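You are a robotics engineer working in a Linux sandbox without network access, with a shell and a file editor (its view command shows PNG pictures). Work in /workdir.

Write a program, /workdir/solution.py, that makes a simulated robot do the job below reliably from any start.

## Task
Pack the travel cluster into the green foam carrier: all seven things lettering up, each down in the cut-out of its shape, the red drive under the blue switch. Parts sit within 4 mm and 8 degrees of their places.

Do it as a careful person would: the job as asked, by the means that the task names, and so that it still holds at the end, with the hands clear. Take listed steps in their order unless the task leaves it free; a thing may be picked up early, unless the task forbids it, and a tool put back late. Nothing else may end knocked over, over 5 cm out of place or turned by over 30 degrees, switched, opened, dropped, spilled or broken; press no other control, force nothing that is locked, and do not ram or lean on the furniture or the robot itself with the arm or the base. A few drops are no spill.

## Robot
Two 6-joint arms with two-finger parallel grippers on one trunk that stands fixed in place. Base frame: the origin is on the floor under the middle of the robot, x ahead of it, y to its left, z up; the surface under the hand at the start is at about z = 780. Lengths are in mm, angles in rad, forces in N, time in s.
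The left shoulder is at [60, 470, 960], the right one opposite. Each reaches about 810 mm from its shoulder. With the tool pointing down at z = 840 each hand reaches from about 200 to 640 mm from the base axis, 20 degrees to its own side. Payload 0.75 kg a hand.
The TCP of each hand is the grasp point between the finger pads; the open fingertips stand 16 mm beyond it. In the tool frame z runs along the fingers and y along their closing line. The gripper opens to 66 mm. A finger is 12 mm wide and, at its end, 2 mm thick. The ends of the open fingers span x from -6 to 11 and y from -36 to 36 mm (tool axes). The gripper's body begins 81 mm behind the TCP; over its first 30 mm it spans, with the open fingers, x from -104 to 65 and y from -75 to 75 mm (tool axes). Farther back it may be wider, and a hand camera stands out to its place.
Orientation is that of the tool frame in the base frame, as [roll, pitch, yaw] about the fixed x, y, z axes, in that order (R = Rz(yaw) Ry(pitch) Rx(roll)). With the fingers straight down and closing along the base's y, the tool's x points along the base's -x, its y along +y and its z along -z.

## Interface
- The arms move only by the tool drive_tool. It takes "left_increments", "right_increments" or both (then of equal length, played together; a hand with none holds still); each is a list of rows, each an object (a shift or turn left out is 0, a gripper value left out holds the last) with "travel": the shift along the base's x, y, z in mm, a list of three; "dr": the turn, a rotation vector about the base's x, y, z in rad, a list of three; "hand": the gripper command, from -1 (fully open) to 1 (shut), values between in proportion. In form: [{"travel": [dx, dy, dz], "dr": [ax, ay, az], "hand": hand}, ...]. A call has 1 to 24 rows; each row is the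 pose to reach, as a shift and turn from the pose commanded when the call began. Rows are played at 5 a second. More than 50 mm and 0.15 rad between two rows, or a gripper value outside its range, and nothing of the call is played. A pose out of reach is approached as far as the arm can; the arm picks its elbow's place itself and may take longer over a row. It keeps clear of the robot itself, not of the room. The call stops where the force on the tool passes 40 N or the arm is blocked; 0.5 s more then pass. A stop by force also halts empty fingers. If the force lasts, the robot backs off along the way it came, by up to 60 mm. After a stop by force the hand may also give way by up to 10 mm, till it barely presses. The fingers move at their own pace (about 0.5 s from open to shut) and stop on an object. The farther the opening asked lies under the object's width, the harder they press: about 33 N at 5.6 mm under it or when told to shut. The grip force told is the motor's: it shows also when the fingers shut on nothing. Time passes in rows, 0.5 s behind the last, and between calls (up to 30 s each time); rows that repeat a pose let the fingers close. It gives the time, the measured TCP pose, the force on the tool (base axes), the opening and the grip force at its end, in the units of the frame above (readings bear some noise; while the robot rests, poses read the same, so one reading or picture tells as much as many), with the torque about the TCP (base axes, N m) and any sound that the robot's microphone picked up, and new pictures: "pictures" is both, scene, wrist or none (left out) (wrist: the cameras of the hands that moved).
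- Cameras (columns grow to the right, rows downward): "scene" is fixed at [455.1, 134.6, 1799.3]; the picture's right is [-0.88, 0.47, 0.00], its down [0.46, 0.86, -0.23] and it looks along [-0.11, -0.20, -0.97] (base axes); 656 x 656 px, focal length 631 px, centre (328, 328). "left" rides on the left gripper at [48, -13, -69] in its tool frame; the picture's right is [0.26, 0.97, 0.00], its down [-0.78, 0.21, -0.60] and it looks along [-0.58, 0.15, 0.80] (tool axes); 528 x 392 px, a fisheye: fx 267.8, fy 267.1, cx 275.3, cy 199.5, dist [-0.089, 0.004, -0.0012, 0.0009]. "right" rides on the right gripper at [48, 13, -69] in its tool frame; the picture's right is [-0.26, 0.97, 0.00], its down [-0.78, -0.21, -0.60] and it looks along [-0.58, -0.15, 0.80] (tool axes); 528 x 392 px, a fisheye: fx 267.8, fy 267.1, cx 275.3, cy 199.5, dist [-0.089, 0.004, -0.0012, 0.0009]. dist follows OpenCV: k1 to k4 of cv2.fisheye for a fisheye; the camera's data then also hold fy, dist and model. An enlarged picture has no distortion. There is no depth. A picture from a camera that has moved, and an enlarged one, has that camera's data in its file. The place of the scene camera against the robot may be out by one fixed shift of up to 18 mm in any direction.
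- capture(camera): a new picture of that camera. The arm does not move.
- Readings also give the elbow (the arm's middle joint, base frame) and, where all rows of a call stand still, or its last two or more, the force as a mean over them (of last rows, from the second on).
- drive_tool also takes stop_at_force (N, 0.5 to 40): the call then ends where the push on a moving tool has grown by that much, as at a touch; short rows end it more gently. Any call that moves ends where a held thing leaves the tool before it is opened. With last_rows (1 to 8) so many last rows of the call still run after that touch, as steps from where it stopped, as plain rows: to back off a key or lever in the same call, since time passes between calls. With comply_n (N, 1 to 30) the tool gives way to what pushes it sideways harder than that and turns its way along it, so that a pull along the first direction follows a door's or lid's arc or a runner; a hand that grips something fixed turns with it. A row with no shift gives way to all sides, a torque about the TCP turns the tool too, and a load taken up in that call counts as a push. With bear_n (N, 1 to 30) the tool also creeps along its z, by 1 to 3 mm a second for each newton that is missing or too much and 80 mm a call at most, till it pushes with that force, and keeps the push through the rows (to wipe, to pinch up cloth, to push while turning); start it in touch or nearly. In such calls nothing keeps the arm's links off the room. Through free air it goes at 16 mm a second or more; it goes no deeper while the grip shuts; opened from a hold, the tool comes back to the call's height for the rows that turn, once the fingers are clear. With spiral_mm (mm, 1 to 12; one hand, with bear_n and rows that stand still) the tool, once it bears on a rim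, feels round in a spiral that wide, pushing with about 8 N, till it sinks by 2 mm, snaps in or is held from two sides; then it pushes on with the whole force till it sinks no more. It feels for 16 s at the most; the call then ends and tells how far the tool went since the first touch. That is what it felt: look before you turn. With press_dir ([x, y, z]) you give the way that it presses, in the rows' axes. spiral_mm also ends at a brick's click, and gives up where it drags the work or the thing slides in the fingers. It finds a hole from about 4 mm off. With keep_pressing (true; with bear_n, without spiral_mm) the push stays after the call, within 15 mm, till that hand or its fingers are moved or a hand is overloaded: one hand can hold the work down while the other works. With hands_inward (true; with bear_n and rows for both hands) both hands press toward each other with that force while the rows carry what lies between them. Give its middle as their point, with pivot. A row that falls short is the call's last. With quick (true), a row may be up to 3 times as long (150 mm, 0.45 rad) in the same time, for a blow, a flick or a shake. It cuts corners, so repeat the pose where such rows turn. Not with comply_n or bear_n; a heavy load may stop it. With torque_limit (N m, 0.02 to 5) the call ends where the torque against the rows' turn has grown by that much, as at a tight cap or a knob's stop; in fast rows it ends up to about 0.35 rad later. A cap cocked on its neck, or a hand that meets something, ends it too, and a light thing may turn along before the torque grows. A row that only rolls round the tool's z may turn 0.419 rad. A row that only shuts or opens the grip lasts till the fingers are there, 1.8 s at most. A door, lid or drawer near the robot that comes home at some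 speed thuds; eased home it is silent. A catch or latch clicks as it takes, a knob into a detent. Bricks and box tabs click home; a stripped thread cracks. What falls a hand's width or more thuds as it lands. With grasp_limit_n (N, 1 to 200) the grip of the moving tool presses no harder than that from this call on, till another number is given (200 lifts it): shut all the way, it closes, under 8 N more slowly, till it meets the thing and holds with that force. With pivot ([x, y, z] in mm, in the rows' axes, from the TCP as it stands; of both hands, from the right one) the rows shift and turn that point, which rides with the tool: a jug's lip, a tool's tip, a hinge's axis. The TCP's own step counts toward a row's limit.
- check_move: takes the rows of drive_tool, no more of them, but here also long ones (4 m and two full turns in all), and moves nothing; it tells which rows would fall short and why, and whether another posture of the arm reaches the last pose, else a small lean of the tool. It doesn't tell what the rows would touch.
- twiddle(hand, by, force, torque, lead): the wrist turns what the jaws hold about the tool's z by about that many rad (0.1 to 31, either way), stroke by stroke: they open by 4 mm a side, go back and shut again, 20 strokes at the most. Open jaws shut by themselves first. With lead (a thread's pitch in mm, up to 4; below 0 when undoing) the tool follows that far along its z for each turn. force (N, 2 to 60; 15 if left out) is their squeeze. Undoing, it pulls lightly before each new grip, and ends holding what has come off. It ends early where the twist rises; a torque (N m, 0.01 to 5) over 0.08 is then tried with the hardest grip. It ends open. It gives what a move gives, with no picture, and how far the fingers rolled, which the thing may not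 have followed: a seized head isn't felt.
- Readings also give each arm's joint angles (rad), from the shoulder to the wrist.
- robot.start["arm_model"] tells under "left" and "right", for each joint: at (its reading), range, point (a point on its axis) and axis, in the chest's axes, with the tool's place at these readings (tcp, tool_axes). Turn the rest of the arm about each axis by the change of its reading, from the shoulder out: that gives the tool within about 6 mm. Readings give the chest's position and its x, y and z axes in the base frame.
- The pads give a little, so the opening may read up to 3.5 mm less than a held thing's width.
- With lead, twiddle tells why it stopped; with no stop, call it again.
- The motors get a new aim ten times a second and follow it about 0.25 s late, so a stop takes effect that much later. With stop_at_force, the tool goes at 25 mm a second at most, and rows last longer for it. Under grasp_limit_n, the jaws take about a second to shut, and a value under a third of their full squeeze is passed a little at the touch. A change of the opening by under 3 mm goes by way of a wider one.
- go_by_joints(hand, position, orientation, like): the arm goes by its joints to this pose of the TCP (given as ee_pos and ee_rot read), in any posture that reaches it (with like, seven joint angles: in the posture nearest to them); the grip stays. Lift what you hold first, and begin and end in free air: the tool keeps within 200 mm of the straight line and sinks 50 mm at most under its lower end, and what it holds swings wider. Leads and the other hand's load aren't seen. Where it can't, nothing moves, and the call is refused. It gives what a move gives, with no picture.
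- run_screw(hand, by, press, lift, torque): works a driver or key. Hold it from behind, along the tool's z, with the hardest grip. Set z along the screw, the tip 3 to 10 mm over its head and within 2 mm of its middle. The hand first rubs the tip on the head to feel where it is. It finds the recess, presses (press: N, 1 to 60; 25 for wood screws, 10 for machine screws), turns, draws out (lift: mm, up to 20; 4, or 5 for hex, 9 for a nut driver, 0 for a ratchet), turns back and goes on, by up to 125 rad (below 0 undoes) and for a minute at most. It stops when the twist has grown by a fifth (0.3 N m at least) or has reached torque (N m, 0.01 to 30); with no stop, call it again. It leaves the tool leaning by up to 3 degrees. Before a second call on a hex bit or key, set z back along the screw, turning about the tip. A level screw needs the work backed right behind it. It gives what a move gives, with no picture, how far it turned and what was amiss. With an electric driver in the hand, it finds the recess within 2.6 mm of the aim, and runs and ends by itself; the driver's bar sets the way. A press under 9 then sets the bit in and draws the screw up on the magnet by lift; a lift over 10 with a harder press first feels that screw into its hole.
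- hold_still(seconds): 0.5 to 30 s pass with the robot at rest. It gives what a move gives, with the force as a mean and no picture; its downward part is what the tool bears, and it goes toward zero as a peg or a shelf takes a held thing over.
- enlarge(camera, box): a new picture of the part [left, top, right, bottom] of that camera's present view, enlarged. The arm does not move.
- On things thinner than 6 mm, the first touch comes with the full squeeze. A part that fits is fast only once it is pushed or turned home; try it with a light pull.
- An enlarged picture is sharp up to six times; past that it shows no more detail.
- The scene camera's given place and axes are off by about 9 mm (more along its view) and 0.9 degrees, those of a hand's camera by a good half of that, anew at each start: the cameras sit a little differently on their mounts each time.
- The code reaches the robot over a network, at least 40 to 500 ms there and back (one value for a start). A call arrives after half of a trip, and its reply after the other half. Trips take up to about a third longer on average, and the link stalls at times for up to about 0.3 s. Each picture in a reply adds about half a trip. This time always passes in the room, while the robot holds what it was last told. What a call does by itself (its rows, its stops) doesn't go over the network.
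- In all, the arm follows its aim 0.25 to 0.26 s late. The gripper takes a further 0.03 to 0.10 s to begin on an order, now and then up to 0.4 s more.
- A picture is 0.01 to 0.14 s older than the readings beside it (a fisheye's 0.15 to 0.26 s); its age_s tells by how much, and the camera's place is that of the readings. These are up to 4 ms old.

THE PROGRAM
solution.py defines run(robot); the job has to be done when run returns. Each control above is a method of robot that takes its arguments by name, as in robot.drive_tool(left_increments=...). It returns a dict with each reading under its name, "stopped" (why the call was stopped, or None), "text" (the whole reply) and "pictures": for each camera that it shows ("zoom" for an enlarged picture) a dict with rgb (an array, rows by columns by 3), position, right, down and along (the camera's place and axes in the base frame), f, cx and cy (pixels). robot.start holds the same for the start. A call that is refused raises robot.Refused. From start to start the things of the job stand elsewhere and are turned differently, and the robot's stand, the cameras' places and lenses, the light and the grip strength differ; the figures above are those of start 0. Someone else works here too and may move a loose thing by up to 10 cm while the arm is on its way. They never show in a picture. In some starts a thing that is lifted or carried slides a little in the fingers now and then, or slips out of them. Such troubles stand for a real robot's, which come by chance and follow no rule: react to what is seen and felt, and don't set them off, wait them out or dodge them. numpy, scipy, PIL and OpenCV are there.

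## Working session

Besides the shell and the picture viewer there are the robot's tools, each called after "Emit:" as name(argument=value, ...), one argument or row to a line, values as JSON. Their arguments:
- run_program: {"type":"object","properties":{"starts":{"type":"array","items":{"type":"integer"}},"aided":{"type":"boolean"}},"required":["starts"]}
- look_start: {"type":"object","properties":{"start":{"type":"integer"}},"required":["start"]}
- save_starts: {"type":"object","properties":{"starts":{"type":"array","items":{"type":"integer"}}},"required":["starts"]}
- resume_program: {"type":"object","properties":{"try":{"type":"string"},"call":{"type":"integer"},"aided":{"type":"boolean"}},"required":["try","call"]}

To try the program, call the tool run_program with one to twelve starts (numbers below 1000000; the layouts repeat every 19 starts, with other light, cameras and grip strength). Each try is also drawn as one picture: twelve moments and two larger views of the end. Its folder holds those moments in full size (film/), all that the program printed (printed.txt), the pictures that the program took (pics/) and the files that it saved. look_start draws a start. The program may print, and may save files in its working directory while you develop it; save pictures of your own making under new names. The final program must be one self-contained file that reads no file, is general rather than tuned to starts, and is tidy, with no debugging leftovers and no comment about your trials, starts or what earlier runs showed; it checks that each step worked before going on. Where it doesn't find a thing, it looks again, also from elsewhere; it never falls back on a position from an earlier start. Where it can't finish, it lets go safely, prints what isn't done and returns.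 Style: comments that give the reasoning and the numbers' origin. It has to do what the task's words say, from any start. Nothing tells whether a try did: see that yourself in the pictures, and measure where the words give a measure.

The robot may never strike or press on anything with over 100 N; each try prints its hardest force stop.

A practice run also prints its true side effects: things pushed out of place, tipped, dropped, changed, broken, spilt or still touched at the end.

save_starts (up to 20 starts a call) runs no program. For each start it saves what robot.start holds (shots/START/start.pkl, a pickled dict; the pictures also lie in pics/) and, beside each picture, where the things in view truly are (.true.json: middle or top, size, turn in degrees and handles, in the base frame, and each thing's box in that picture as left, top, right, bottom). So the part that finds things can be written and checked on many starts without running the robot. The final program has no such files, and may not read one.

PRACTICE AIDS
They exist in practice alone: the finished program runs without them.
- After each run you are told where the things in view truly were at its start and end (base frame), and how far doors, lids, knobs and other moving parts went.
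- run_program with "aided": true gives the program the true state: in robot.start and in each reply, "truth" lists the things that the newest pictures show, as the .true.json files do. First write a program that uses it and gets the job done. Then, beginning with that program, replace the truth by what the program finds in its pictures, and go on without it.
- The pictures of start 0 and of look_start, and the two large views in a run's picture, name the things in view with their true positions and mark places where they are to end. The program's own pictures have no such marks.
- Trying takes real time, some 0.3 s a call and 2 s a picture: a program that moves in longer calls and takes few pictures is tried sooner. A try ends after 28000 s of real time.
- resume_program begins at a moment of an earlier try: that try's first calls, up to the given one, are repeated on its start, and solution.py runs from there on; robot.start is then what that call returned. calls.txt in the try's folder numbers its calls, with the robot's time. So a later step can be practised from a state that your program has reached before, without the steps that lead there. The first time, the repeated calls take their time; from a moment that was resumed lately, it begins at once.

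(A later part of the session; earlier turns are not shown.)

Emit:
run_program(
  starts=[3,6],
  aided=true,
)

```text
start 3: the program crashed; ended at 49 s after 28 calls; force stops 1, the hardest at 40 N; side effects: none; picture: runs/013_start3/film.png
truly, at the start (base frame, mm): green foam carrier middle [415.0, -45.0, 797.0], turned -90.0 degrees; red pocket drive middle [290.0, -171.0, 788.0], turned 81.0 degrees; blue pocket switch middle [500.0, 222.0, 791.0], turned 2.0 degrees; white slim node middle [329.0, 229.0, 791.0], turned 90.0 degrees; white slim node middle [530.0, -295.0, 791.0], turned -1.0 degrees; orange battery middle [357.0, -500.0, 792.0], turned -160.0 degrees; black charger middle [582.0, -116.0, 794.0], turned 119.0 degrees; yellow puck aerial middle [373.0, -371.0, 791.0], turned 141.0 degrees; foam wedge middle [556.0, -413.0, 789.0], turned -90.0 degrees; router lead usb plug middle [715.0, -240.0, 784.0], turned 37.0 degrees
truly, at the end (base frame, mm): green foam carrier middle [394.0, -66.0, 797.0], turned -96.0 degrees; red pocket drive middle [415.0, -89.0, 793.0], turned 84.0 degrees; blue pocket switch middle [500.0, 222.0, 791.0], turned 2.0 degrees; white slim node middle [329.0, 229.0, 791.0], turned 90.0 degrees; white slim node middle [530.0, -295.0, 791.0], turned -1.0 degrees; orange battery middle [357.0, -500.0, 792.0], turned -160.0 degrees; black charger middle [582.0, -116.0, 794.0], turned 119.0 degrees; yellow puck aerial middle [373.0, -371.0, 791.0], turned 141.0 degrees; router lead usb plug middle [715.0, -240.0, 784.0], turned 37.0 degrees; foam wedge middle [556.0, -413.0, 789.0], turned -90.0 degrees; power bank middle [825.0, -20.0, 788.0], turned -90.0 degrees; charge level button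 middle [830.0, -20.0, 798.0], slid to -0.0 (shut 0.0, open 1.0)
truly, parts that move: charge level button slides from 0 (shut) to 1 (open) mm: -0 at the start, -0 to -0 on the way, -0 at the end
8 T
      #6 red drive at [446.9 -64.8 803.1] yaw 89.6 tilt 11.4 moved [ 0.1 -0.1 -0.3 -0.4 -0.3  0. ] 0.98 131
      #6 carrier at [419.1 -47.7 814.4] yaw -91.2 tilt 0.1 moved [-0.3  0.5  0.4  0.1  0.  -0.1] 0.94 214
   rel [ 3.5 -4.1  2.7 -9.6 -6.   0.2] held [-4.2 -3.5 -5.3 -0.2 -3.9  0.6] err [-2.9  0.  -0. ] 4.6
    go right [430.8 -64.4 829.9] miss [-2.4 -2.9 -1.1 -0.5  0.3 -0.2] open 42.8 T
      #7 red drive at [441.  -68.9 804.1] yaw 89.4 tilt 11.0 moved [ 0.   0.1  0.   0.3  0.3 -0. ] 0.98 131
      #7 carrier at [418.4 -47.6 814.1] yaw -91.2 tilt 0.1 moved [-0.1 -0.8  0.1 -0.  -0.  -0. ] 0.95 239
   rel [-0.8  0.9  4.  -9.3 -5.9  0.1] held [-4.2 -3.4 -5.3  0.  -3.6  0.5] err [-2.9 -0.  -0. ] 4.5
    go right [436.1 -60.5 819.9] miss [-1.1 -3.1 -3.  -0.6  0.4 -0.2] open 42.8 T
      #8 red drive at [440.3 -67.5 795. ] yaw 89.0 tilt 0.6 moved [ 0.   0.1  0.   0.3  0.  -0. ] 0.98 131
      #8 carrier at [416.6 -46.6 814. ] yaw -90.6 tilt 0.5 moved [-1.  -1.8  0.  -0.3  0.4  0.6] 0.86 215
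   rel [-0.8 -0.  -4.8 -0.4 -0.2 -0.4] held [-4.2 -3.3 -5.3  0.3 -3.6  0.5] err [-3.3  0.1 -0. ] 4.7
    go right [437.4 -55.4 858.1] miss [ 0.3  1.  13.9  0.7 -0.9  0.6] open 44.5 
      #9 red drive at [441.1 -65.8 798.3] yaw 89.1 tilt 0.2 moved [ 1.  -0.6 14.3 -0.1 -0.2 -0.2] 0.55 82
      #9 carrier at [415.2 -48.6 814.7] yaw -91.0 tilt 0.4 moved [ 2.  -1.5  0.7 -0.4  0.1 -0.4] 0.23 63
   final [ 3.2 -2.3 -2.2 -0.5 -0.1  0.1]
    go right [437.4 -50.8 915.1] miss [-2.7 -3.5 -3.8 -0.3  0.3  0.2] open 44.5 
Traceback (most recent call last):
  File "solution.py", line 838, in run
    arm.go(hand_pose(np.array([220, 520 * (1 if side == 'left' else -1), 1100]), 0, 0))
    ~~~~~~^^^^^^^^^^^^^^^^^^^^^^^^^^^^^^^^^^^^^^^^^^^^^^^^^^^^^^^^^^^^^^^^^^^^^^^^^^^^^
  File "solution.py", line 770, in _go2
    _go(self, *t, **k)
    ~~~^^^^^^^^^^^^^^^
  File "solution.py", line 660, in go
    self.drive(aims, opening)
    ~~~~~~~~~~^^^^^^^^^^^^^^^
  File "solution.py", line 643, in drive
    raise Stopped(f"the {self.side} arm was stopped: {reply['stopped']}")
<run_path>.Stopped: the right arm was stopped: stopped in row 3 (right hand): the force on the tool passed its limit at 40 N (the readings are from after the stop); the commanded pose is now the measured one

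start 6: the program ran to its end; ended at 193 s after 105 calls; force stops 0; side effects: none; picture: runs/013_start6/film.png
truly, at the start (base frame, mm): green foam carrier middle [440.0, 234.0, 797.0], turned -179.0 degrees; red pocket drive middle [308.0, 65.0, 788.0], turned -118.0 degrees; blue pocket switch middle [443.0, 395.0, 791.0], turned -131.0 degrees; white slim node middle [294.0, 404.0, 791.0], turned 122.0 degrees; white slim node middle [350.0, -45.0, 791.0], turned 108.0 degrees; orange battery middle [466.0, 69.0, 792.0], turned 25.0 degrees; black charger middle [447.0, -223.0, 794.0], turned 35.0 degrees; yellow puck aerial middle [313.0, -362.0, 791.0], turned 43.0 degrees; foam wedge middle [556.0, -263.0, 789.0], turned -90.0 degrees; router lead usb plug middle [715.0, -90.0, 784.0], turned 37.0 degrees
truly, at the end (base frame, mm): green foam carrier middle [439.0, 236.0, 797.0], turned -179.0 degrees; red pocket drive middle [419.0, 211.0, 801.0], turned 1.0 degrees; blue pocket switch middle [420.0, 214.0, 822.0], turned -179.0 degrees; white slim node middle [569.0, 230.0, 820.0], turned 91.0 degrees; white slim node middle [350.0, -45.0, 791.0], turned 108.0 degrees; orange battery middle [410.0, 283.0, 826.0], turned 5.0 degrees; black charger middle [447.0, -223.0, 794.0], turned 35.0 degrees; yellow puck aerial middle [313.0, -362.0, 791.0], turned 43.0 degrees
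truly, parts that move: charge level button slides from 0 (shut) to 1 (open) mm: -0 at the start, -0 to -0 on the way, -0 at the end
6.9 tilt 15.7 moved [-5.1 -0.7  0.5 -1.7 -1.6 -1.2] 0.71 85
      #31 carrier at [429.3 223.  827.2] yaw 174.7 tilt 3.9 moved [ 3.6 -3.9 13.2 -3.9  0.4  1.4] 0.68 78
   rel [  1.9  -2.7  39.5 -18.8  -4.5  -2. ] held [-9.7  0.6  4.7 -6.6  1.9 -0.5] err [-9.6  0.2 -0.2] -7.7
    go left [418.3 269.5 852.5] miss [-0.2 -1.  -0.1 -0.4 -0.7  0.1] open 23.6 
      #32 orange battery at [413.9 269.1 828.1] yaw -5.2 tilt 12.3 moved [-2.1 -0.1  0.1 -0.  -0.5 -0.3] 0.68 83
      #32 carrier at [428.6 219.1 815.3] yaw 175.3 tilt 0.5 moved [-0.2 -0.4  1.3 -0.4 -0.4  0.6] 0.23 17
   rel [  1.2  -1.2  12.4 -12.   -4.3  -0.9] held [-11.8   0.5   5.   -6.6   1.4  -0.8] err [-9.6 -0.4 -0.2] -9.4
    go left [420.7 269.4 852.5] miss [ 0.3 -0.5 -0.2 -0.7 -0.3 -0.1] open 23.4 
    go left [420.7 269.4 839.5] miss [ 0.1  1.5 -0.3 -0.6 -0.7  0.2] open 23.4 T
      #33 orange battery at [410.7 267.3 815.7] yaw -4.6 tilt 8.9 moved [-4.1 -0.1  0.8  3.3 -0.3 -0.1] 0.73 89
      #33 carrier at [429.3 218.6 814.6] yaw 175.8 tilt 0.3 moved [-0.4  0.2  0.6 -0.3  0.1  0.5] 0.11 7
   rel [-2.1 -2.8  0.9 -8.4 -3.6 -0.7] held [-15.9   0.6   5.9  -3.3   1.   -1. ] err [-9.9 -0.5 -0.2] -10.3
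    go left [419.  276.9 838.8] miss [ 0.4  2.3 -0.2 -0.6 -0.9  0.1] open 23.4 T
      #34 orange battery at [403.  272.9 816.6] yaw -3.9 tilt 7.6 moved [-5.1 -0.   1.3  4.7 -0.1  0. ] 0.98 118
      #34 carrier at [429.6 218.6 814.1] yaw 175.7 tilt 0.1 moved [-0.4 -0.1  0.1 -0.1 -0.1 -0.1] 0.20 17
   rel [-10.6   2.2   2.4  -6.9  -3.3   0.1] held [-21.    0.7   7.3   1.4   0.9  -1. ] err [-9.9 -0.6 -0.3] -10.4
    go left [427.2 271.7 827.9] miss [-0.3  1.8 -1.  -0.8 -0.5  0.4] open 23.2 T
      #35 orange battery at [410.6 270.6 809.1] yaw -4.4 tilt 4.0 moved [-0.8 -0.5  1.5 -1.3  3.3 -0. ] 0.99 114
      #35 carrier at [430.1 220.7 814.1] yaw 175.3 tilt 0.1 moved [-0.3 -2.2  0.1 -0.1 -0.1 -0.4] 0.08 6
   rel [-3.4 -1.8 -5.1 -0.7  3.9  0.2] held [-21.7   0.1   8.8   0.1   4.2  -0.9] err [-9.9 -0.7 -0.3] -10.6
    go left [410.1 271.2 859. ] miss [-0.8  2.7 -0.7 -0.6 -0.6  0.2] open 33.1 
      #36 orange battery at [409.6 268.4 807.2] yaw -4.3 tilt 4.2 moved [-4.4 -4.1  7.2 -3.   3.   0.4] 0.95 155
      #36 carrier at [430.8 219.7 813.4] yaw 175.3 tilt 0.7 moved [-0.8  0.9 -0.6 -0.7 -0.1 -0. ] 0.30 36
   final [-5.2 -3.3 -6.8 -3.7  2.9  0.5]
    go left [376.  272.1 919.9] miss [ 0.2 -0.4 -0.  -0.6 -0.7  0.2] open 33.1 
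    go left [ 224.2  520.  1116. ] miss [-0.3  0.7 -2.1  0.7 -2.2  0. ] open 33.1
```

```bash
cd /workdir/dev; wc -l parts/*.py *.py; cat parts/10_base.py parts/20_things.py
```

```text
   85 parts/10_base.py
  103 parts/20_things.py
  303 parts/30_vision.py
  205 parts/40_arm.py
   41 parts/50_hand.py
   13 e_fing.py
   17 e_scene.py
   24 e_servo.py
   16 e_thing.py
   33 explore1.py
   35 harness.py
   20 kin0.py
   34 lib0.py
   17 load.py
   39 reach1.py
   68 t_ins.py
   17 t_servo.py
   67 vis0.py
 1137 total
import copy
import itertools

import cv2
import numpy as np
from scipy.ndimage import gaussian_filter
from scipy.spatial.transform import Rotation

DEG = np.pi / 180
UP = np.array([0.0, 0.0, 1.0])


# ---------------------------------------------------------------- poses (4 x 4 matrices, mm)

def pose(rot, place):
    m = np.eye(4)
    m[:3, :3], m[:3, 3] = rot, place
    return m


def inverse(m):
    return pose(m[:3, :3].T, -m[:3, :3].T @ m[:3, 3])


def apply(m, points):
    return np.asarray(points, float) @ m[:3, :3].T + m[:3, 3]


def turn(vector):
    return cv2.Rodrigues(np.asarray(vector, float))[0]


def turn_vector(rot):
    return Rotation.from_matrix(rot).as_rotvec()


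def level(x, y, z, yaw=0.0):
    return pose(turn([0, 0, yaw]), [x, y, z])


def shifted(m, by):
    return pose(m[:3, :3], m[:3, 3] + by)


def raised(m, by):
    return shifted(m, UP * by)


def yaw_of(m):
    return np.arctan2(m[1, 0], m[0, 0])


def tilt_of(m):
    return np.arccos(np.clip(m[2, 2], -1, 1))


def wrap(angle, period=2 * np.pi):
    return (angle + period / 2) % period - period / 2


def norm(v):
    return np.linalg.norm(v, axis=-1)


def unit(v):
    return v / (norm(v)[..., None] + 1e-12)


def difference(a, b):
    """Shift and turn that take pose b to pose a, in the axes that both are given in."""
    return np.r_[a[:3, 3] - b[:3, 3], turn_vector(a[:3, :3] @ b[:3, :3].T)]


def between(a, b, share):
    step = difference(b, a) * share
    return pose(turn(step[3:]) @ a[:3, :3], a[:3, 3] + step[:3])


class Trouble(Exception):
    """A step did not work; the hands are in a state from which the job can go on."""



class Stopped(Trouble):
    """The robot ended a move early, for a force or a block."""


# ---------------------------------------------------------------- the things and the carrier
# All sizes were measured in close pictures. A thing's frame lies in the middle of its underside,
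# x along its length; the carrier's frame lies in the middle of the foam's top.

TABLE = 780.0
FOAM_TOP = TABLE + 34
FOAM = np.array([334.0, 154.0])
SHELL = np.array([342.0, 162.0])
CLEARANCE = 1.2                  # between a thing and each wall of its cut-out


def rounded_ring(length, width, radius, z):
    arcs = np.linspace(0, np.pi / 2, 12 if radius > 10 else 5)
    ring = []
    for quarter, signs in enumerate([(1, 1), (-1, 1), (-1, -1), (1, -1)]):
        angles = arcs + quarter * np.pi / 2
        middle = (np.array([length, width]) / 2 - radius) * signs
        ring.append(middle + radius * np.c_[np.cos(angles), np.sin(angles)])
    ring = np.vstack(ring)
    return np.c_[ring, np.full(len(ring), z)]


class Kind:
    """A kind of thing: a box with rounded upright edges and a 1 mm bevel."""

    def __init__(self, name, colour, size, radius):
        self.name, self.colour, self.size = name, colour, np.array(size, float)
        self.length, self.width, self.height = self.size
        self.round = 2 * radius == self.width
        # The turn about the vertical after which it fits its cut-out again.
        self.period = 10 * DEG if self.round else np.pi / 2 if self.length == self.width else np.pi
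        self.hull = np.vstack([
            rounded_ring(self.length - 2 * bevel, self.width - 2 * bevel, radius - bevel, z)
            for bevel, z in [(1, 0), (0, 1), (0, self.height - 1), (1, self.height)]])


DRIVE = Kind("red drive", "red", (72, 44, 16), 5)
SWITCH = Kind("blue switch", "blue", (94, 56, 23), 4)
NODE = Kind("white node", "white", (80, 38, 22), 7)
BATTERY = Kind("orange battery", "orange", (97, 24, 24), 4)
CHARGER = Kind("black charger", "black", (44, 44, 28), 5)
AERIAL = Kind("yellow aerial", "yellow", (50, 50, 23), 25)


class Pocket:
    """A cut-out: its rim and its floor as poses of the thing in the carrier's frame."""

    def __init__(self, kind, x, y, yaw, rim_depth, floor_depth):
        self.kind = kind
        self.rim = level(x, y, -rim_depth, yaw)
        self.floor = level(x, y, -floor_depth, yaw)
        self.size = kind.size[:2] + 2 * CLEARANCE


DRIVE_POCKET = Pocket(DRIVE, 20, 24, 0, 14, 30)
SWITCH_POCKET = Pocket(SWITCH, 20, 24, 0, 0, 14)
POCKETS = [DRIVE_POCKET, SWITCH_POCKET,
           Pocket(NODE, -131, 0, np.pi / 2, 0, 14), Pocket(NODE, -71, 0, np.pi / 2, 0, 14),
           Pocket(BATTERY, 20, -50, 0, 0, 14), Pocket(CHARGER, 120, -37, 0, 0, 14),
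           Pocket(AERIAL, 120, 34, 0, 0, 14)]
NOTCH = np.array([28.0, 76.0])   # the finger room across the switch's cut-out


def along_edges(corners, step):
    """Evenly spread points on a closed line, and its direction at each."""
    ahead = np.roll(corners, -1, 0) - corners
    ends = np.r_[0, np.cumsum(norm(ahead))]
    marks = np.arange(step / 2, ends[-1], step)
    side = np.searchsorted(ends, marks, "right") - 1
    return corners[side] + unit(ahead[side]) * (marks - ends[side])[:, None], unit(ahead[side])


def foam_edges():
    """Points on the edges of the foam's top, and at each the way off the foam."""
    (a, b), (c, d) = SWITCH_POCKET.size / 2, NOTCH / 2
    half = np.array([(a, -b, 0), (a, b, 0), (c, b, 0), (c, d, 0), (-c, d, 0), (-c, b, 0)])
    rings = [rounded_ring(*FOAM, 0, 0)[::-1], apply(SWITCH_POCKET.rim, np.vstack([half, -half]))]
    for pocket in POCKETS[2:]:
        radius = pocket.size[0] / 2 if pocket.kind.round else 0
        rings.append(apply(pocket.rim, rounded_ring(*pocket.size, radius, 0)))
    points, ahead = (np.vstack(part) for part in zip(*[along_edges(ring, 4.0) for ring in rings]))
    return points, np.cross(UP, ahead)


FOAM_EDGES = foam_edges()


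# ---------------------------------------------------------------- the fingers
# Corners in the tool frame, y counted outward from the finger's inner face (from the hand cameras).

FINGERTIP = 16.0
FINGER_OUTLINE = np.array([(13.8, 13.3, -8), (9.3, 1.7, 16), (9.3, 0, 16), (-0.8, 0, 16), (-11.7, 3, -15)])
FINGER_PARTS = [np.vstack([FINGER_OUTLINE, [(-0.8, 1.7, 16), (-9.7, 14, -9), (15, 3, -15)]]),
                np.array([(x, y, z) for x, y, z in
                          [(-12, 3, -15), (-10, 14, -8), (-11, 24, -12), (-14, 30, -24), (-26, 36, -55),
                           (-26, 5, -55), (15, 3, -15), (14, 14, -8), (15, 24, -12), (17, 30, -24),
                           (22, 36, -55), (22, 5, -55)]])]


def finger(points, side, opening):
    return (points + [0, opening / 2, 0]) * [1, side, 1]
```

```bash
cd /workdir/dev; cat parts/30_vision.py
```

```text
# ---------------------------------------------------------------- pictures
# A pixel's tone is (log red/green, log blue/green, log green) less that of the table's wood in the
# same camera, which takes out colour cast and brightness. Each colour is a line of tones, from
# pale under glare to full, with the range of its log green.

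COLOURS = {
    "wood": ([(-0.03, 0.04), (0.1, -0.08)], (-1.3, 0.35)),
    "foam": ([(-0.29, 0.2), (-0.29, 0.13), (-0.38, 0.0)], (-1.2, 0.8)),
    "white": ([(-0.09, 0.2), (-0.3, 0.38), (-0.32, 0.47)], (-0.1, 1.0)),
    "black": ([(0.0, 0.2), (-0.16, 0.31), (-0.3, 0.47)], (-3.0, -0.3)),
    "blue": ([(-0.42, 0.6), (-0.58, 0.75), (-1.1, 1.1)], (-1.6, 0.3)),
    "red": ([(0.25, 0.3), (0.44, 0.27), (0.9, 0.1), (1.4, 0.15)], (-2.0, 0.2)),
    "orange": ([(0.15, 0.05), (0.45, -0.45), (0.6, -0.8), (0.9, -1.4)], (-0.1, 0.5)),
    "yellow": ([(-0.2, -0.12), (-0.18, -0.35), (0.0, -0.6), (0.05, -1.6)], (0.0, 0.9)),
}
TONE_LOW, TONE_STEP, TONE_BINS = np.array([-1.2, -1.8, -2.6]), np.array([0.04, 0.04, 0.1]), (66, 76, 36)


def colour_table():
    """For each bin of tones the number of the nearest colour."""
    tones = TONE_LOW + TONE_STEP * (np.moveaxis(np.indices(TONE_BINS), 0, -1) + 0.5)
    distances = []
    for line, (dark, bright) in COLOURS.values():
        dots = np.vstack([np.linspace(a, b, 12) for a, b in zip(line, line[1:])])
        off_line = norm(tones[:, :, 0, None, :2] - dots).min(-1)[..., None]
        distances.append(np.hypot(off_line, 0.5 * (tones[..., 2] - np.clip(tones[..., 2], dark, bright))))
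    return np.argmin(distances, 0).astype(np.uint8)


COLOUR_TABLE = colour_table()


def tone_bins(tones):
    return np.clip((tones - TONE_LOW) / TONE_STEP, 0, np.array(TONE_BINS) - 1).astype(int)


def sample(image, pixels):
    pixels = np.asarray(pixels, np.float32)
    return cv2.remap(image, pixels[..., 0], pixels[..., 1], cv2.INTER_LINEAR)


def grid(middle, reach, step, z):
    """Points of a level square; rows run along y, columns along x."""
    marks = np.arange(-reach, reach + step / 2, step)
    x, y = np.meshgrid(middle[0] + marks, middle[1] + marks)
    return np.dstack([x, y, np.full_like(x, z)])


def camera_pose(picture):
    axes = np.transpose([picture["right"], picture["down"], picture["along"]])
    return pose(Rotation.from_matrix(axes).as_matrix(), picture["position"])


class View:
    """A picture with the pose of its camera. `clear` marks the pixels that may be judged."""

    def __init__(self, picture, at, wood=None):
        self.pose, self.rgb, self.bend = at, picture["rgb"], picture.get("dist")
        self.focal = np.array([picture["f"], picture.get("fy", picture["f"])])
        self.centre = np.array([picture["cx"], picture["cy"]])
        self.light = ((self.rgb.astype(np.float32) / 255 + 0.055) / 1.055) ** 2.4
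        self.clear = np.ones(self.rgb.shape[:2], np.float32)
        if self.bend is not None:    # the fisheye's circle ends 267 px from its centre
            rows, columns = np.indices(self.clear.shape)
            self.clear[np.hypot(columns - self.centre[0], rows - self.centre[1]) > 261] = 0
        red, green, blue = cv2.split(np.log(cv2.GaussianBlur(self.rgb.astype(np.float32), (0, 0), 0.6) + 6))
        self.tone = np.dstack([red - green, blue - green, green])
        self.wood = self.wood_tone() if wood is None else wood
        self.tone -= self.wood
        self.colours = COLOUR_TABLE[tuple(np.moveaxis(tone_bins(self.tone), -1, 0))]

    def wood_tone(self):
        """The median of what is brown on the table in front of the robot."""
        pixels = self.project(grid((600, 0), 300, 4, TABLE))
        tones = sample(self.tone, pixels)[sample(self.clear, pixels) > 0.99]
        brown = tones[(np.abs(tones[:, :2] - [0.35, -0.5]) < 0.25).all(1)]
        return np.median(brown, 0) if len(brown) > 100 else np.array([0.32, -0.47, 4.75], np.float32)

    def project(self, points):
        seen = apply(inverse(self.pose), points)
        if self.bend is None:
            return seen[..., :2] / np.maximum(seen[..., 2:], 1e-3) * self.focal + self.centre
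        angle = np.arctan2(norm(seen[..., :2]), seen[..., 2])
        inside = np.minimum(angle, 1.3) ** 2
        radius = angle * (1 + sum(k * inside ** (i + 1) for i, k in enumerate(self.bend)))
        return unit(seen[..., :2]) * radius[..., None] * self.focal + self.centre

    def shows(self, colour):
        return (self.colours == list(COLOURS).index(colour)).astype(np.float32)

    def silhouette(self, points):
        """Those of a convex body's points that make its outline, in order."""
        rays = points - self.pose[:3, 3]
        ahead = unit(unit(rays).mean(0))
        across = unit(np.cross(self.pose[:3, 1], ahead))
        flat = rays @ np.c_[across, np.cross(ahead, across)] / np.maximum(rays @ ahead, 1)[:, None]
        return points[cv2.convexHull(flat.astype(np.float32) * 1000, returnPoints=False)[:, 0]]

    def without(self, bodies, margin=3):
        """The same view with what these convex bodies cover left unjudged."""
        other = copy.copy(self)
        other.clear = self.clear.copy()
        for points in bodies:
            line = self.project(along_edges(self.silhouette(points), 1.5)[0])
            line = np.round(np.clip(line, -2000, 2000)).astype(np.int32)
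            cv2.fillPoly(other.clear, [line], 0)
            cv2.polylines(other.clear, [line], True, 0, 2 * margin)
        return other

    def from_above(self, image, points):
        """An image's values at points of the room, and how well each is seen."""
        pixels = self.project(points)
        seen = sample(self.clear, pixels)
        return sample(image, pixels) * seen, seen


# ---------------------------------------------------------------- finding things roughly

def search(view, colour, size, z, middle, reach, step, yaws):
    """Where level rectangles (with one yaw: discs) of a colour lie: [(score, pose)], best first.

    The score is the share of the colour inside the shape, less a fine for the same colour in a
    ring round it; what is hidden counts for little."""
    points = grid(middle, reach + size[0] / 2, step, z)
    found, seen = view.from_above(view.shows(colour), points)
    found = cv2.morphologyEx(found, cv2.MORPH_CLOSE, np.ones((5, 5)))    # fills in the lettering
    pad = int((norm(size[:2]) / 2 + 12) / step) + 1
    spots = grid((0, 0), pad * step, step, 0)
    outside = [(np.abs(spots @ turn([0, 0, yaw]))[..., :2] - size[:2] / 2).max(-1) for yaw in yaws]
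    if len(yaws) == 1:
        outside = [norm(spots) - size[0] / 2]
    kernels = [[(area / area.sum()).astype(np.float32) for area in (gap < 0, (gap > 4) & (gap < 12))]
               for gap in outside]
    padded = [np.pad(image, pad) for image in (found, seen)]
    out = []
    for left, top, wide, high, area in cv2.connectedComponentsWithStats(np.uint8(found > 0.5))[2][1:]:
        if not 0.3 < area * step ** 2 / (size[0] * size[1]) < 8:
            continue
        parts = [image[top:top + high + 2 * pad, left:left + wide + 2 * pad] for image in padded]
        scores = []
        for pair in kernels:
            (inner, inner_seen), (ring, ring_seen) = (
                [cv2.matchTemplate(part, kernel, cv2.TM_CCORR) for part in parts] for kernel in pair)
            scores.append(inner / (0.7 * inner_seen + 0.3) - 1.5 * ring / (0.7 * ring_seen + 0.3))
        yaw, row, column = np.unravel_index(np.argmax(scores), np.shape(scores))
        place = points[top + row, left + column]
        if norm(place[:2] - middle[:2]) < reach:
            out.append((np.max(scores), level(*place, yaws[yaw])))
    return sorted(out, key=lambda hit: -hit[0])


def search_thing(view, kind, middle, reach, z=TABLE):
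    yaws = [0.0] if kind.round else np.arange(0, kind.period, 6 * DEG)
    lift = 0.6 * kind.height     # seen at a slant, the outline lies about this high
    found = search(view, kind.colour, kind.size, z + lift, middle, reach, 2.5, yaws)
    return [(score, raised(at, -lift)) for score, at in found if score > 0.25]


# ---------------------------------------------------------------- fitting outlines closely

class Probes:
    """Short lines of pixels across a model's edges, from inside to outside."""

    def __init__(self, view, points, outward, width):
        pixels = view.project(points)
        along = unit(view.project(points + 0.1 * np.cross(outward, unit(points - view.pose[:3, 3]))) - pixels)
        normals = along[:, ::-1] * [1, -1]
        normals *= np.sign(((view.project(points + 0.1 * outward) - pixels) * normals).sum(1))[:, None]
        self.view, self.width = view, width
        self.step = max(0.5, width / 8)
        self.half = int(max(2.5, 0.6 * width) / self.step)     # samples on each side of an edge
        count = int(width / self.step) + self.half
        self.offsets = (np.arange(-count, count) + 0.5) * self.step
        lines = pixels[:, None] + normals[:, None] * self.offsets[:, None]
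        keep = sample(view.clear, lines)[:, count - self.half:count + self.half].min(1) > 0.99
        keep &= norm(normals) > 0.5
        self.points, self.pixels, self.normals = points[keep], pixels[keep], normals[keep]
        self.lines, self.along = lines[keep], along[keep]

    def values(self, image):
        return sum(sample(image, self.lines + side * self.along[:, None]) for side in (-1, 0, 1)) / 3

    def drop(self, values):
        """At each place along the lines: the mean just inside less the mean just outside."""
        sums = np.cumsum(np.insert(values, 0, 0, axis=1), 1) / self.half
        h = self.half
        return 2 * sums[:, h:-h] - sums[:, :-2 * h] - sums[:, 2 * h:]

    def pick(self, strength, least):
        """The offset of the strongest near edge on each line, and whether there is one."""
        places = self.offsets[self.half - 1:-self.half] + self.step / 2
        strength = strength * (self.drop(np.abs(np.gradient(self.values(self.view.clear), axis=1))) == 0)
        best = (strength - 0.4 * least * np.abs(places) / self.width).argmax(1)
        rows = np.arange(len(best))
        offsets, found = places[best], strength[rows, best] > least
        if self.step == 0.5:
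            # Blur mixes light evenly, so the edge lies in the middle of the change in light.
            light = self.values(self.view.light)
            change = np.maximum(-(np.diff(light, axis=1) * self.drop(light)[rows, best][:, None]).sum(-1), 0)
            middles = self.offsets[1:] - self.step / 2
            weights = change ** 2 * (np.abs(middles - offsets[:, None]) < 2.2) + 1e-20
            offsets = np.clip((weights * middles).sum(1) / weights.sum(1), offsets - 1.5, offsets + 1.5)
        return offsets, found

    def colour_edges(self, colour):
        """Edges of a body, by the tones that this very picture shows inside and outside it."""
        bins = tuple(np.moveaxis(tone_bins(self.values(self.view.tone)) // 2, -1, 0))
        is_colour = self.values(self.view.shows(colour))
        sure = self.values(self.view.clear) * np.minimum(np.abs(self.offsets) / self.width, 1)
        counts = []
        for weights in ((self.offsets < 0) * (0.2 + 0.8 * is_colour), (self.offsets > 0) * (1 - 0.8 * is_colour)):
            table = np.zeros(np.array(TONE_BINS) // 2)
            np.add.at(table, bins, weights * sure)
            counts.append(gaussian_filter(table, 0.6)[bins] + 0.01)
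        return self.pick(self.drop(counts[0] / (counts[0] + counts[1])), 0.3)

    def foam_edges(self):
        """Edges of the foam's top, which is brighter than the walls and the shell beside it."""
        foam = self.values(self.view.shows("foam") + self.view.shows("white"))
        on_foam = np.cumsum(np.insert(foam, 0, 0, axis=1), 1)
        on_foam = (on_foam[:, self.half:-self.half] - on_foam[:, :-2 * self.half]) / self.half > 0.5
        darker = self.drop(self.values(self.view.tone)[..., 2])
        return self.pick((np.minimum(darker, 0.15) + 0.1 * darker) * on_foam, 0.035)


def fit(view, at, edges, find, widths, expected, doubt):
    """Move a model's pose till its edges lie on those of the picture: (pose, share, count).

    `doubt` tells how far it may lie from the expected pose (3 in mm, 3 in rad, in its own axes).
    Share and count are of the edge points in view that end within about a pixel of an edge."""
    for width in widths:
        probes = Probes(view, *edges(at), width)
        if len(probes.points) < 10:
            return at, 0.0, 0
        offsets, found = find(probes)
        goal = probes.pixels + probes.normals * offsets[:, None]
        points = apply(inverse(at), probes.points)
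        for scale in np.array([1.0, 0.5, 0.25, 0.2]) * width:
            pixels = view.project(apply(at, points))
            miss = ((goal - pixels) * probes.normals).sum(1)
            slope = np.transpose([((view.project(apply(at, points + axis * 0.01)) - pixels)
                                   * probes.normals).sum(1) / 0.01 for axis in np.eye(3)])
            slope = np.c_[slope, np.cross(points, slope)]
            # Neighbouring points err together, so each counts as if it were 1.5 px uncertain or more.
            weights = found / (1 + (miss / scale) ** 2) / max(1.5, 0.6 * width) ** 2
            off = difference(inverse(at) @ expected, np.eye(4))
            step = np.linalg.solve((slope.T * weights) @ slope + np.diag(doubt ** -2.0),
                                   (slope.T * weights) @ miss + off / doubt ** 2)
            at = at @ pose(turn(step[3:]), step[:3])
    good = found & (np.abs(miss) < 1.2)
    return at, good.mean(), good.sum()


def spread(xy, z, tilt, yaw):
    return np.array([xy, xy, z, tilt * DEG, tilt * DEG, yaw * DEG])


def fit_thing(view, kind, at, doubt, widths=(14, 10, 7, 4, 3, 2), expected=None, sunk_to=-np.inf):
    """`sunk_to` is the height of the rim that hides a thing's lower part."""
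    def edges(at):
        hull = apply(at, kind.hull)
        hull[:, 2] = np.maximum(hull[:, 2], sunk_to)
        points, ahead = along_edges(view.silhouette(hull), 1.5)
        outward = unit(np.cross(ahead, points - view.pose[:3, 3]))
        middle = apply(at, [0, 0, kind.height / 2])
        return points, outward * np.sign(((points - middle) * outward).sum(1))[:, None]

    return fit(view, at, edges, lambda probes: probes.colour_edges(kind.colour), widths,
               at if expected is None else expected, doubt)


def fit_carrier(view, at, doubt, widths=(12, 8, 5, 3, 2), expected=None):
    def edges(at):
        return apply(at, FOAM_EDGES[0]), FOAM_EDGES[1] @ at[:3, :3].T

    return fit(view, at, edges, Probes.foam_edges, widths, at if expected is None else expected, doubt)


def fit_fingers(view, tool, opening):
    """The tool's pose as the hand camera sees it. The camera sits some 5 mm off its given place."""
    points, outward, eye = [], [], apply(inverse(tool), view.pose[:3, 3])
    for side in (-1, 1):
        corners = finger(FINGER_OUTLINE, side, opening)
        middle = corners.mean(0)
        for a, b in zip(corners, corners[1:]):
            line = np.linspace(a, b, int(min(norm(b - a) / 0.4, 30)) + 2)[1:-1]
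            away = unit(np.cross(b - a, eye - line))
            points.append(line)
            outward.append(away * np.sign(((line - middle) * away).sum(1))[:, None])
    points, outward = np.vstack(points), np.vstack(outward)
    across, deep = np.arange(-14, 15, 1.4), np.arange(-24, 25, 3.0)
    shifts = np.array(list(itertools.product(across, across, deep))) @ view.pose[:3, :3].T @ tool[:3, :3]
    # Light, capped a little under the wood's, shows the outline but hardly the finger's own edges.
    bright = np.minimum(np.exp(2 * view.tone[..., 2]), 0.7)
    inner, outer = (sample(bright, view.project(apply(tool, (points + by * outward)[::3] + shifts[:, None])))
                    for by in (-1.2, 1.2))
    fits = [fit(view, tool @ pose(np.eye(3), shift), lambda at: (apply(at, points), outward @ at[:3, :3].T),
                lambda probes: probes.pick(-probes.drop(probes.values(view.tone)[..., 2]), 0.15),
                (5, 3, 2), tool, spread(7, 7, 0.5, 0.5))
            for shift in shifts[np.argsort((inner - outer).mean(1))[:4]]]
    return max(fits, key=lambda result: result[2])
```

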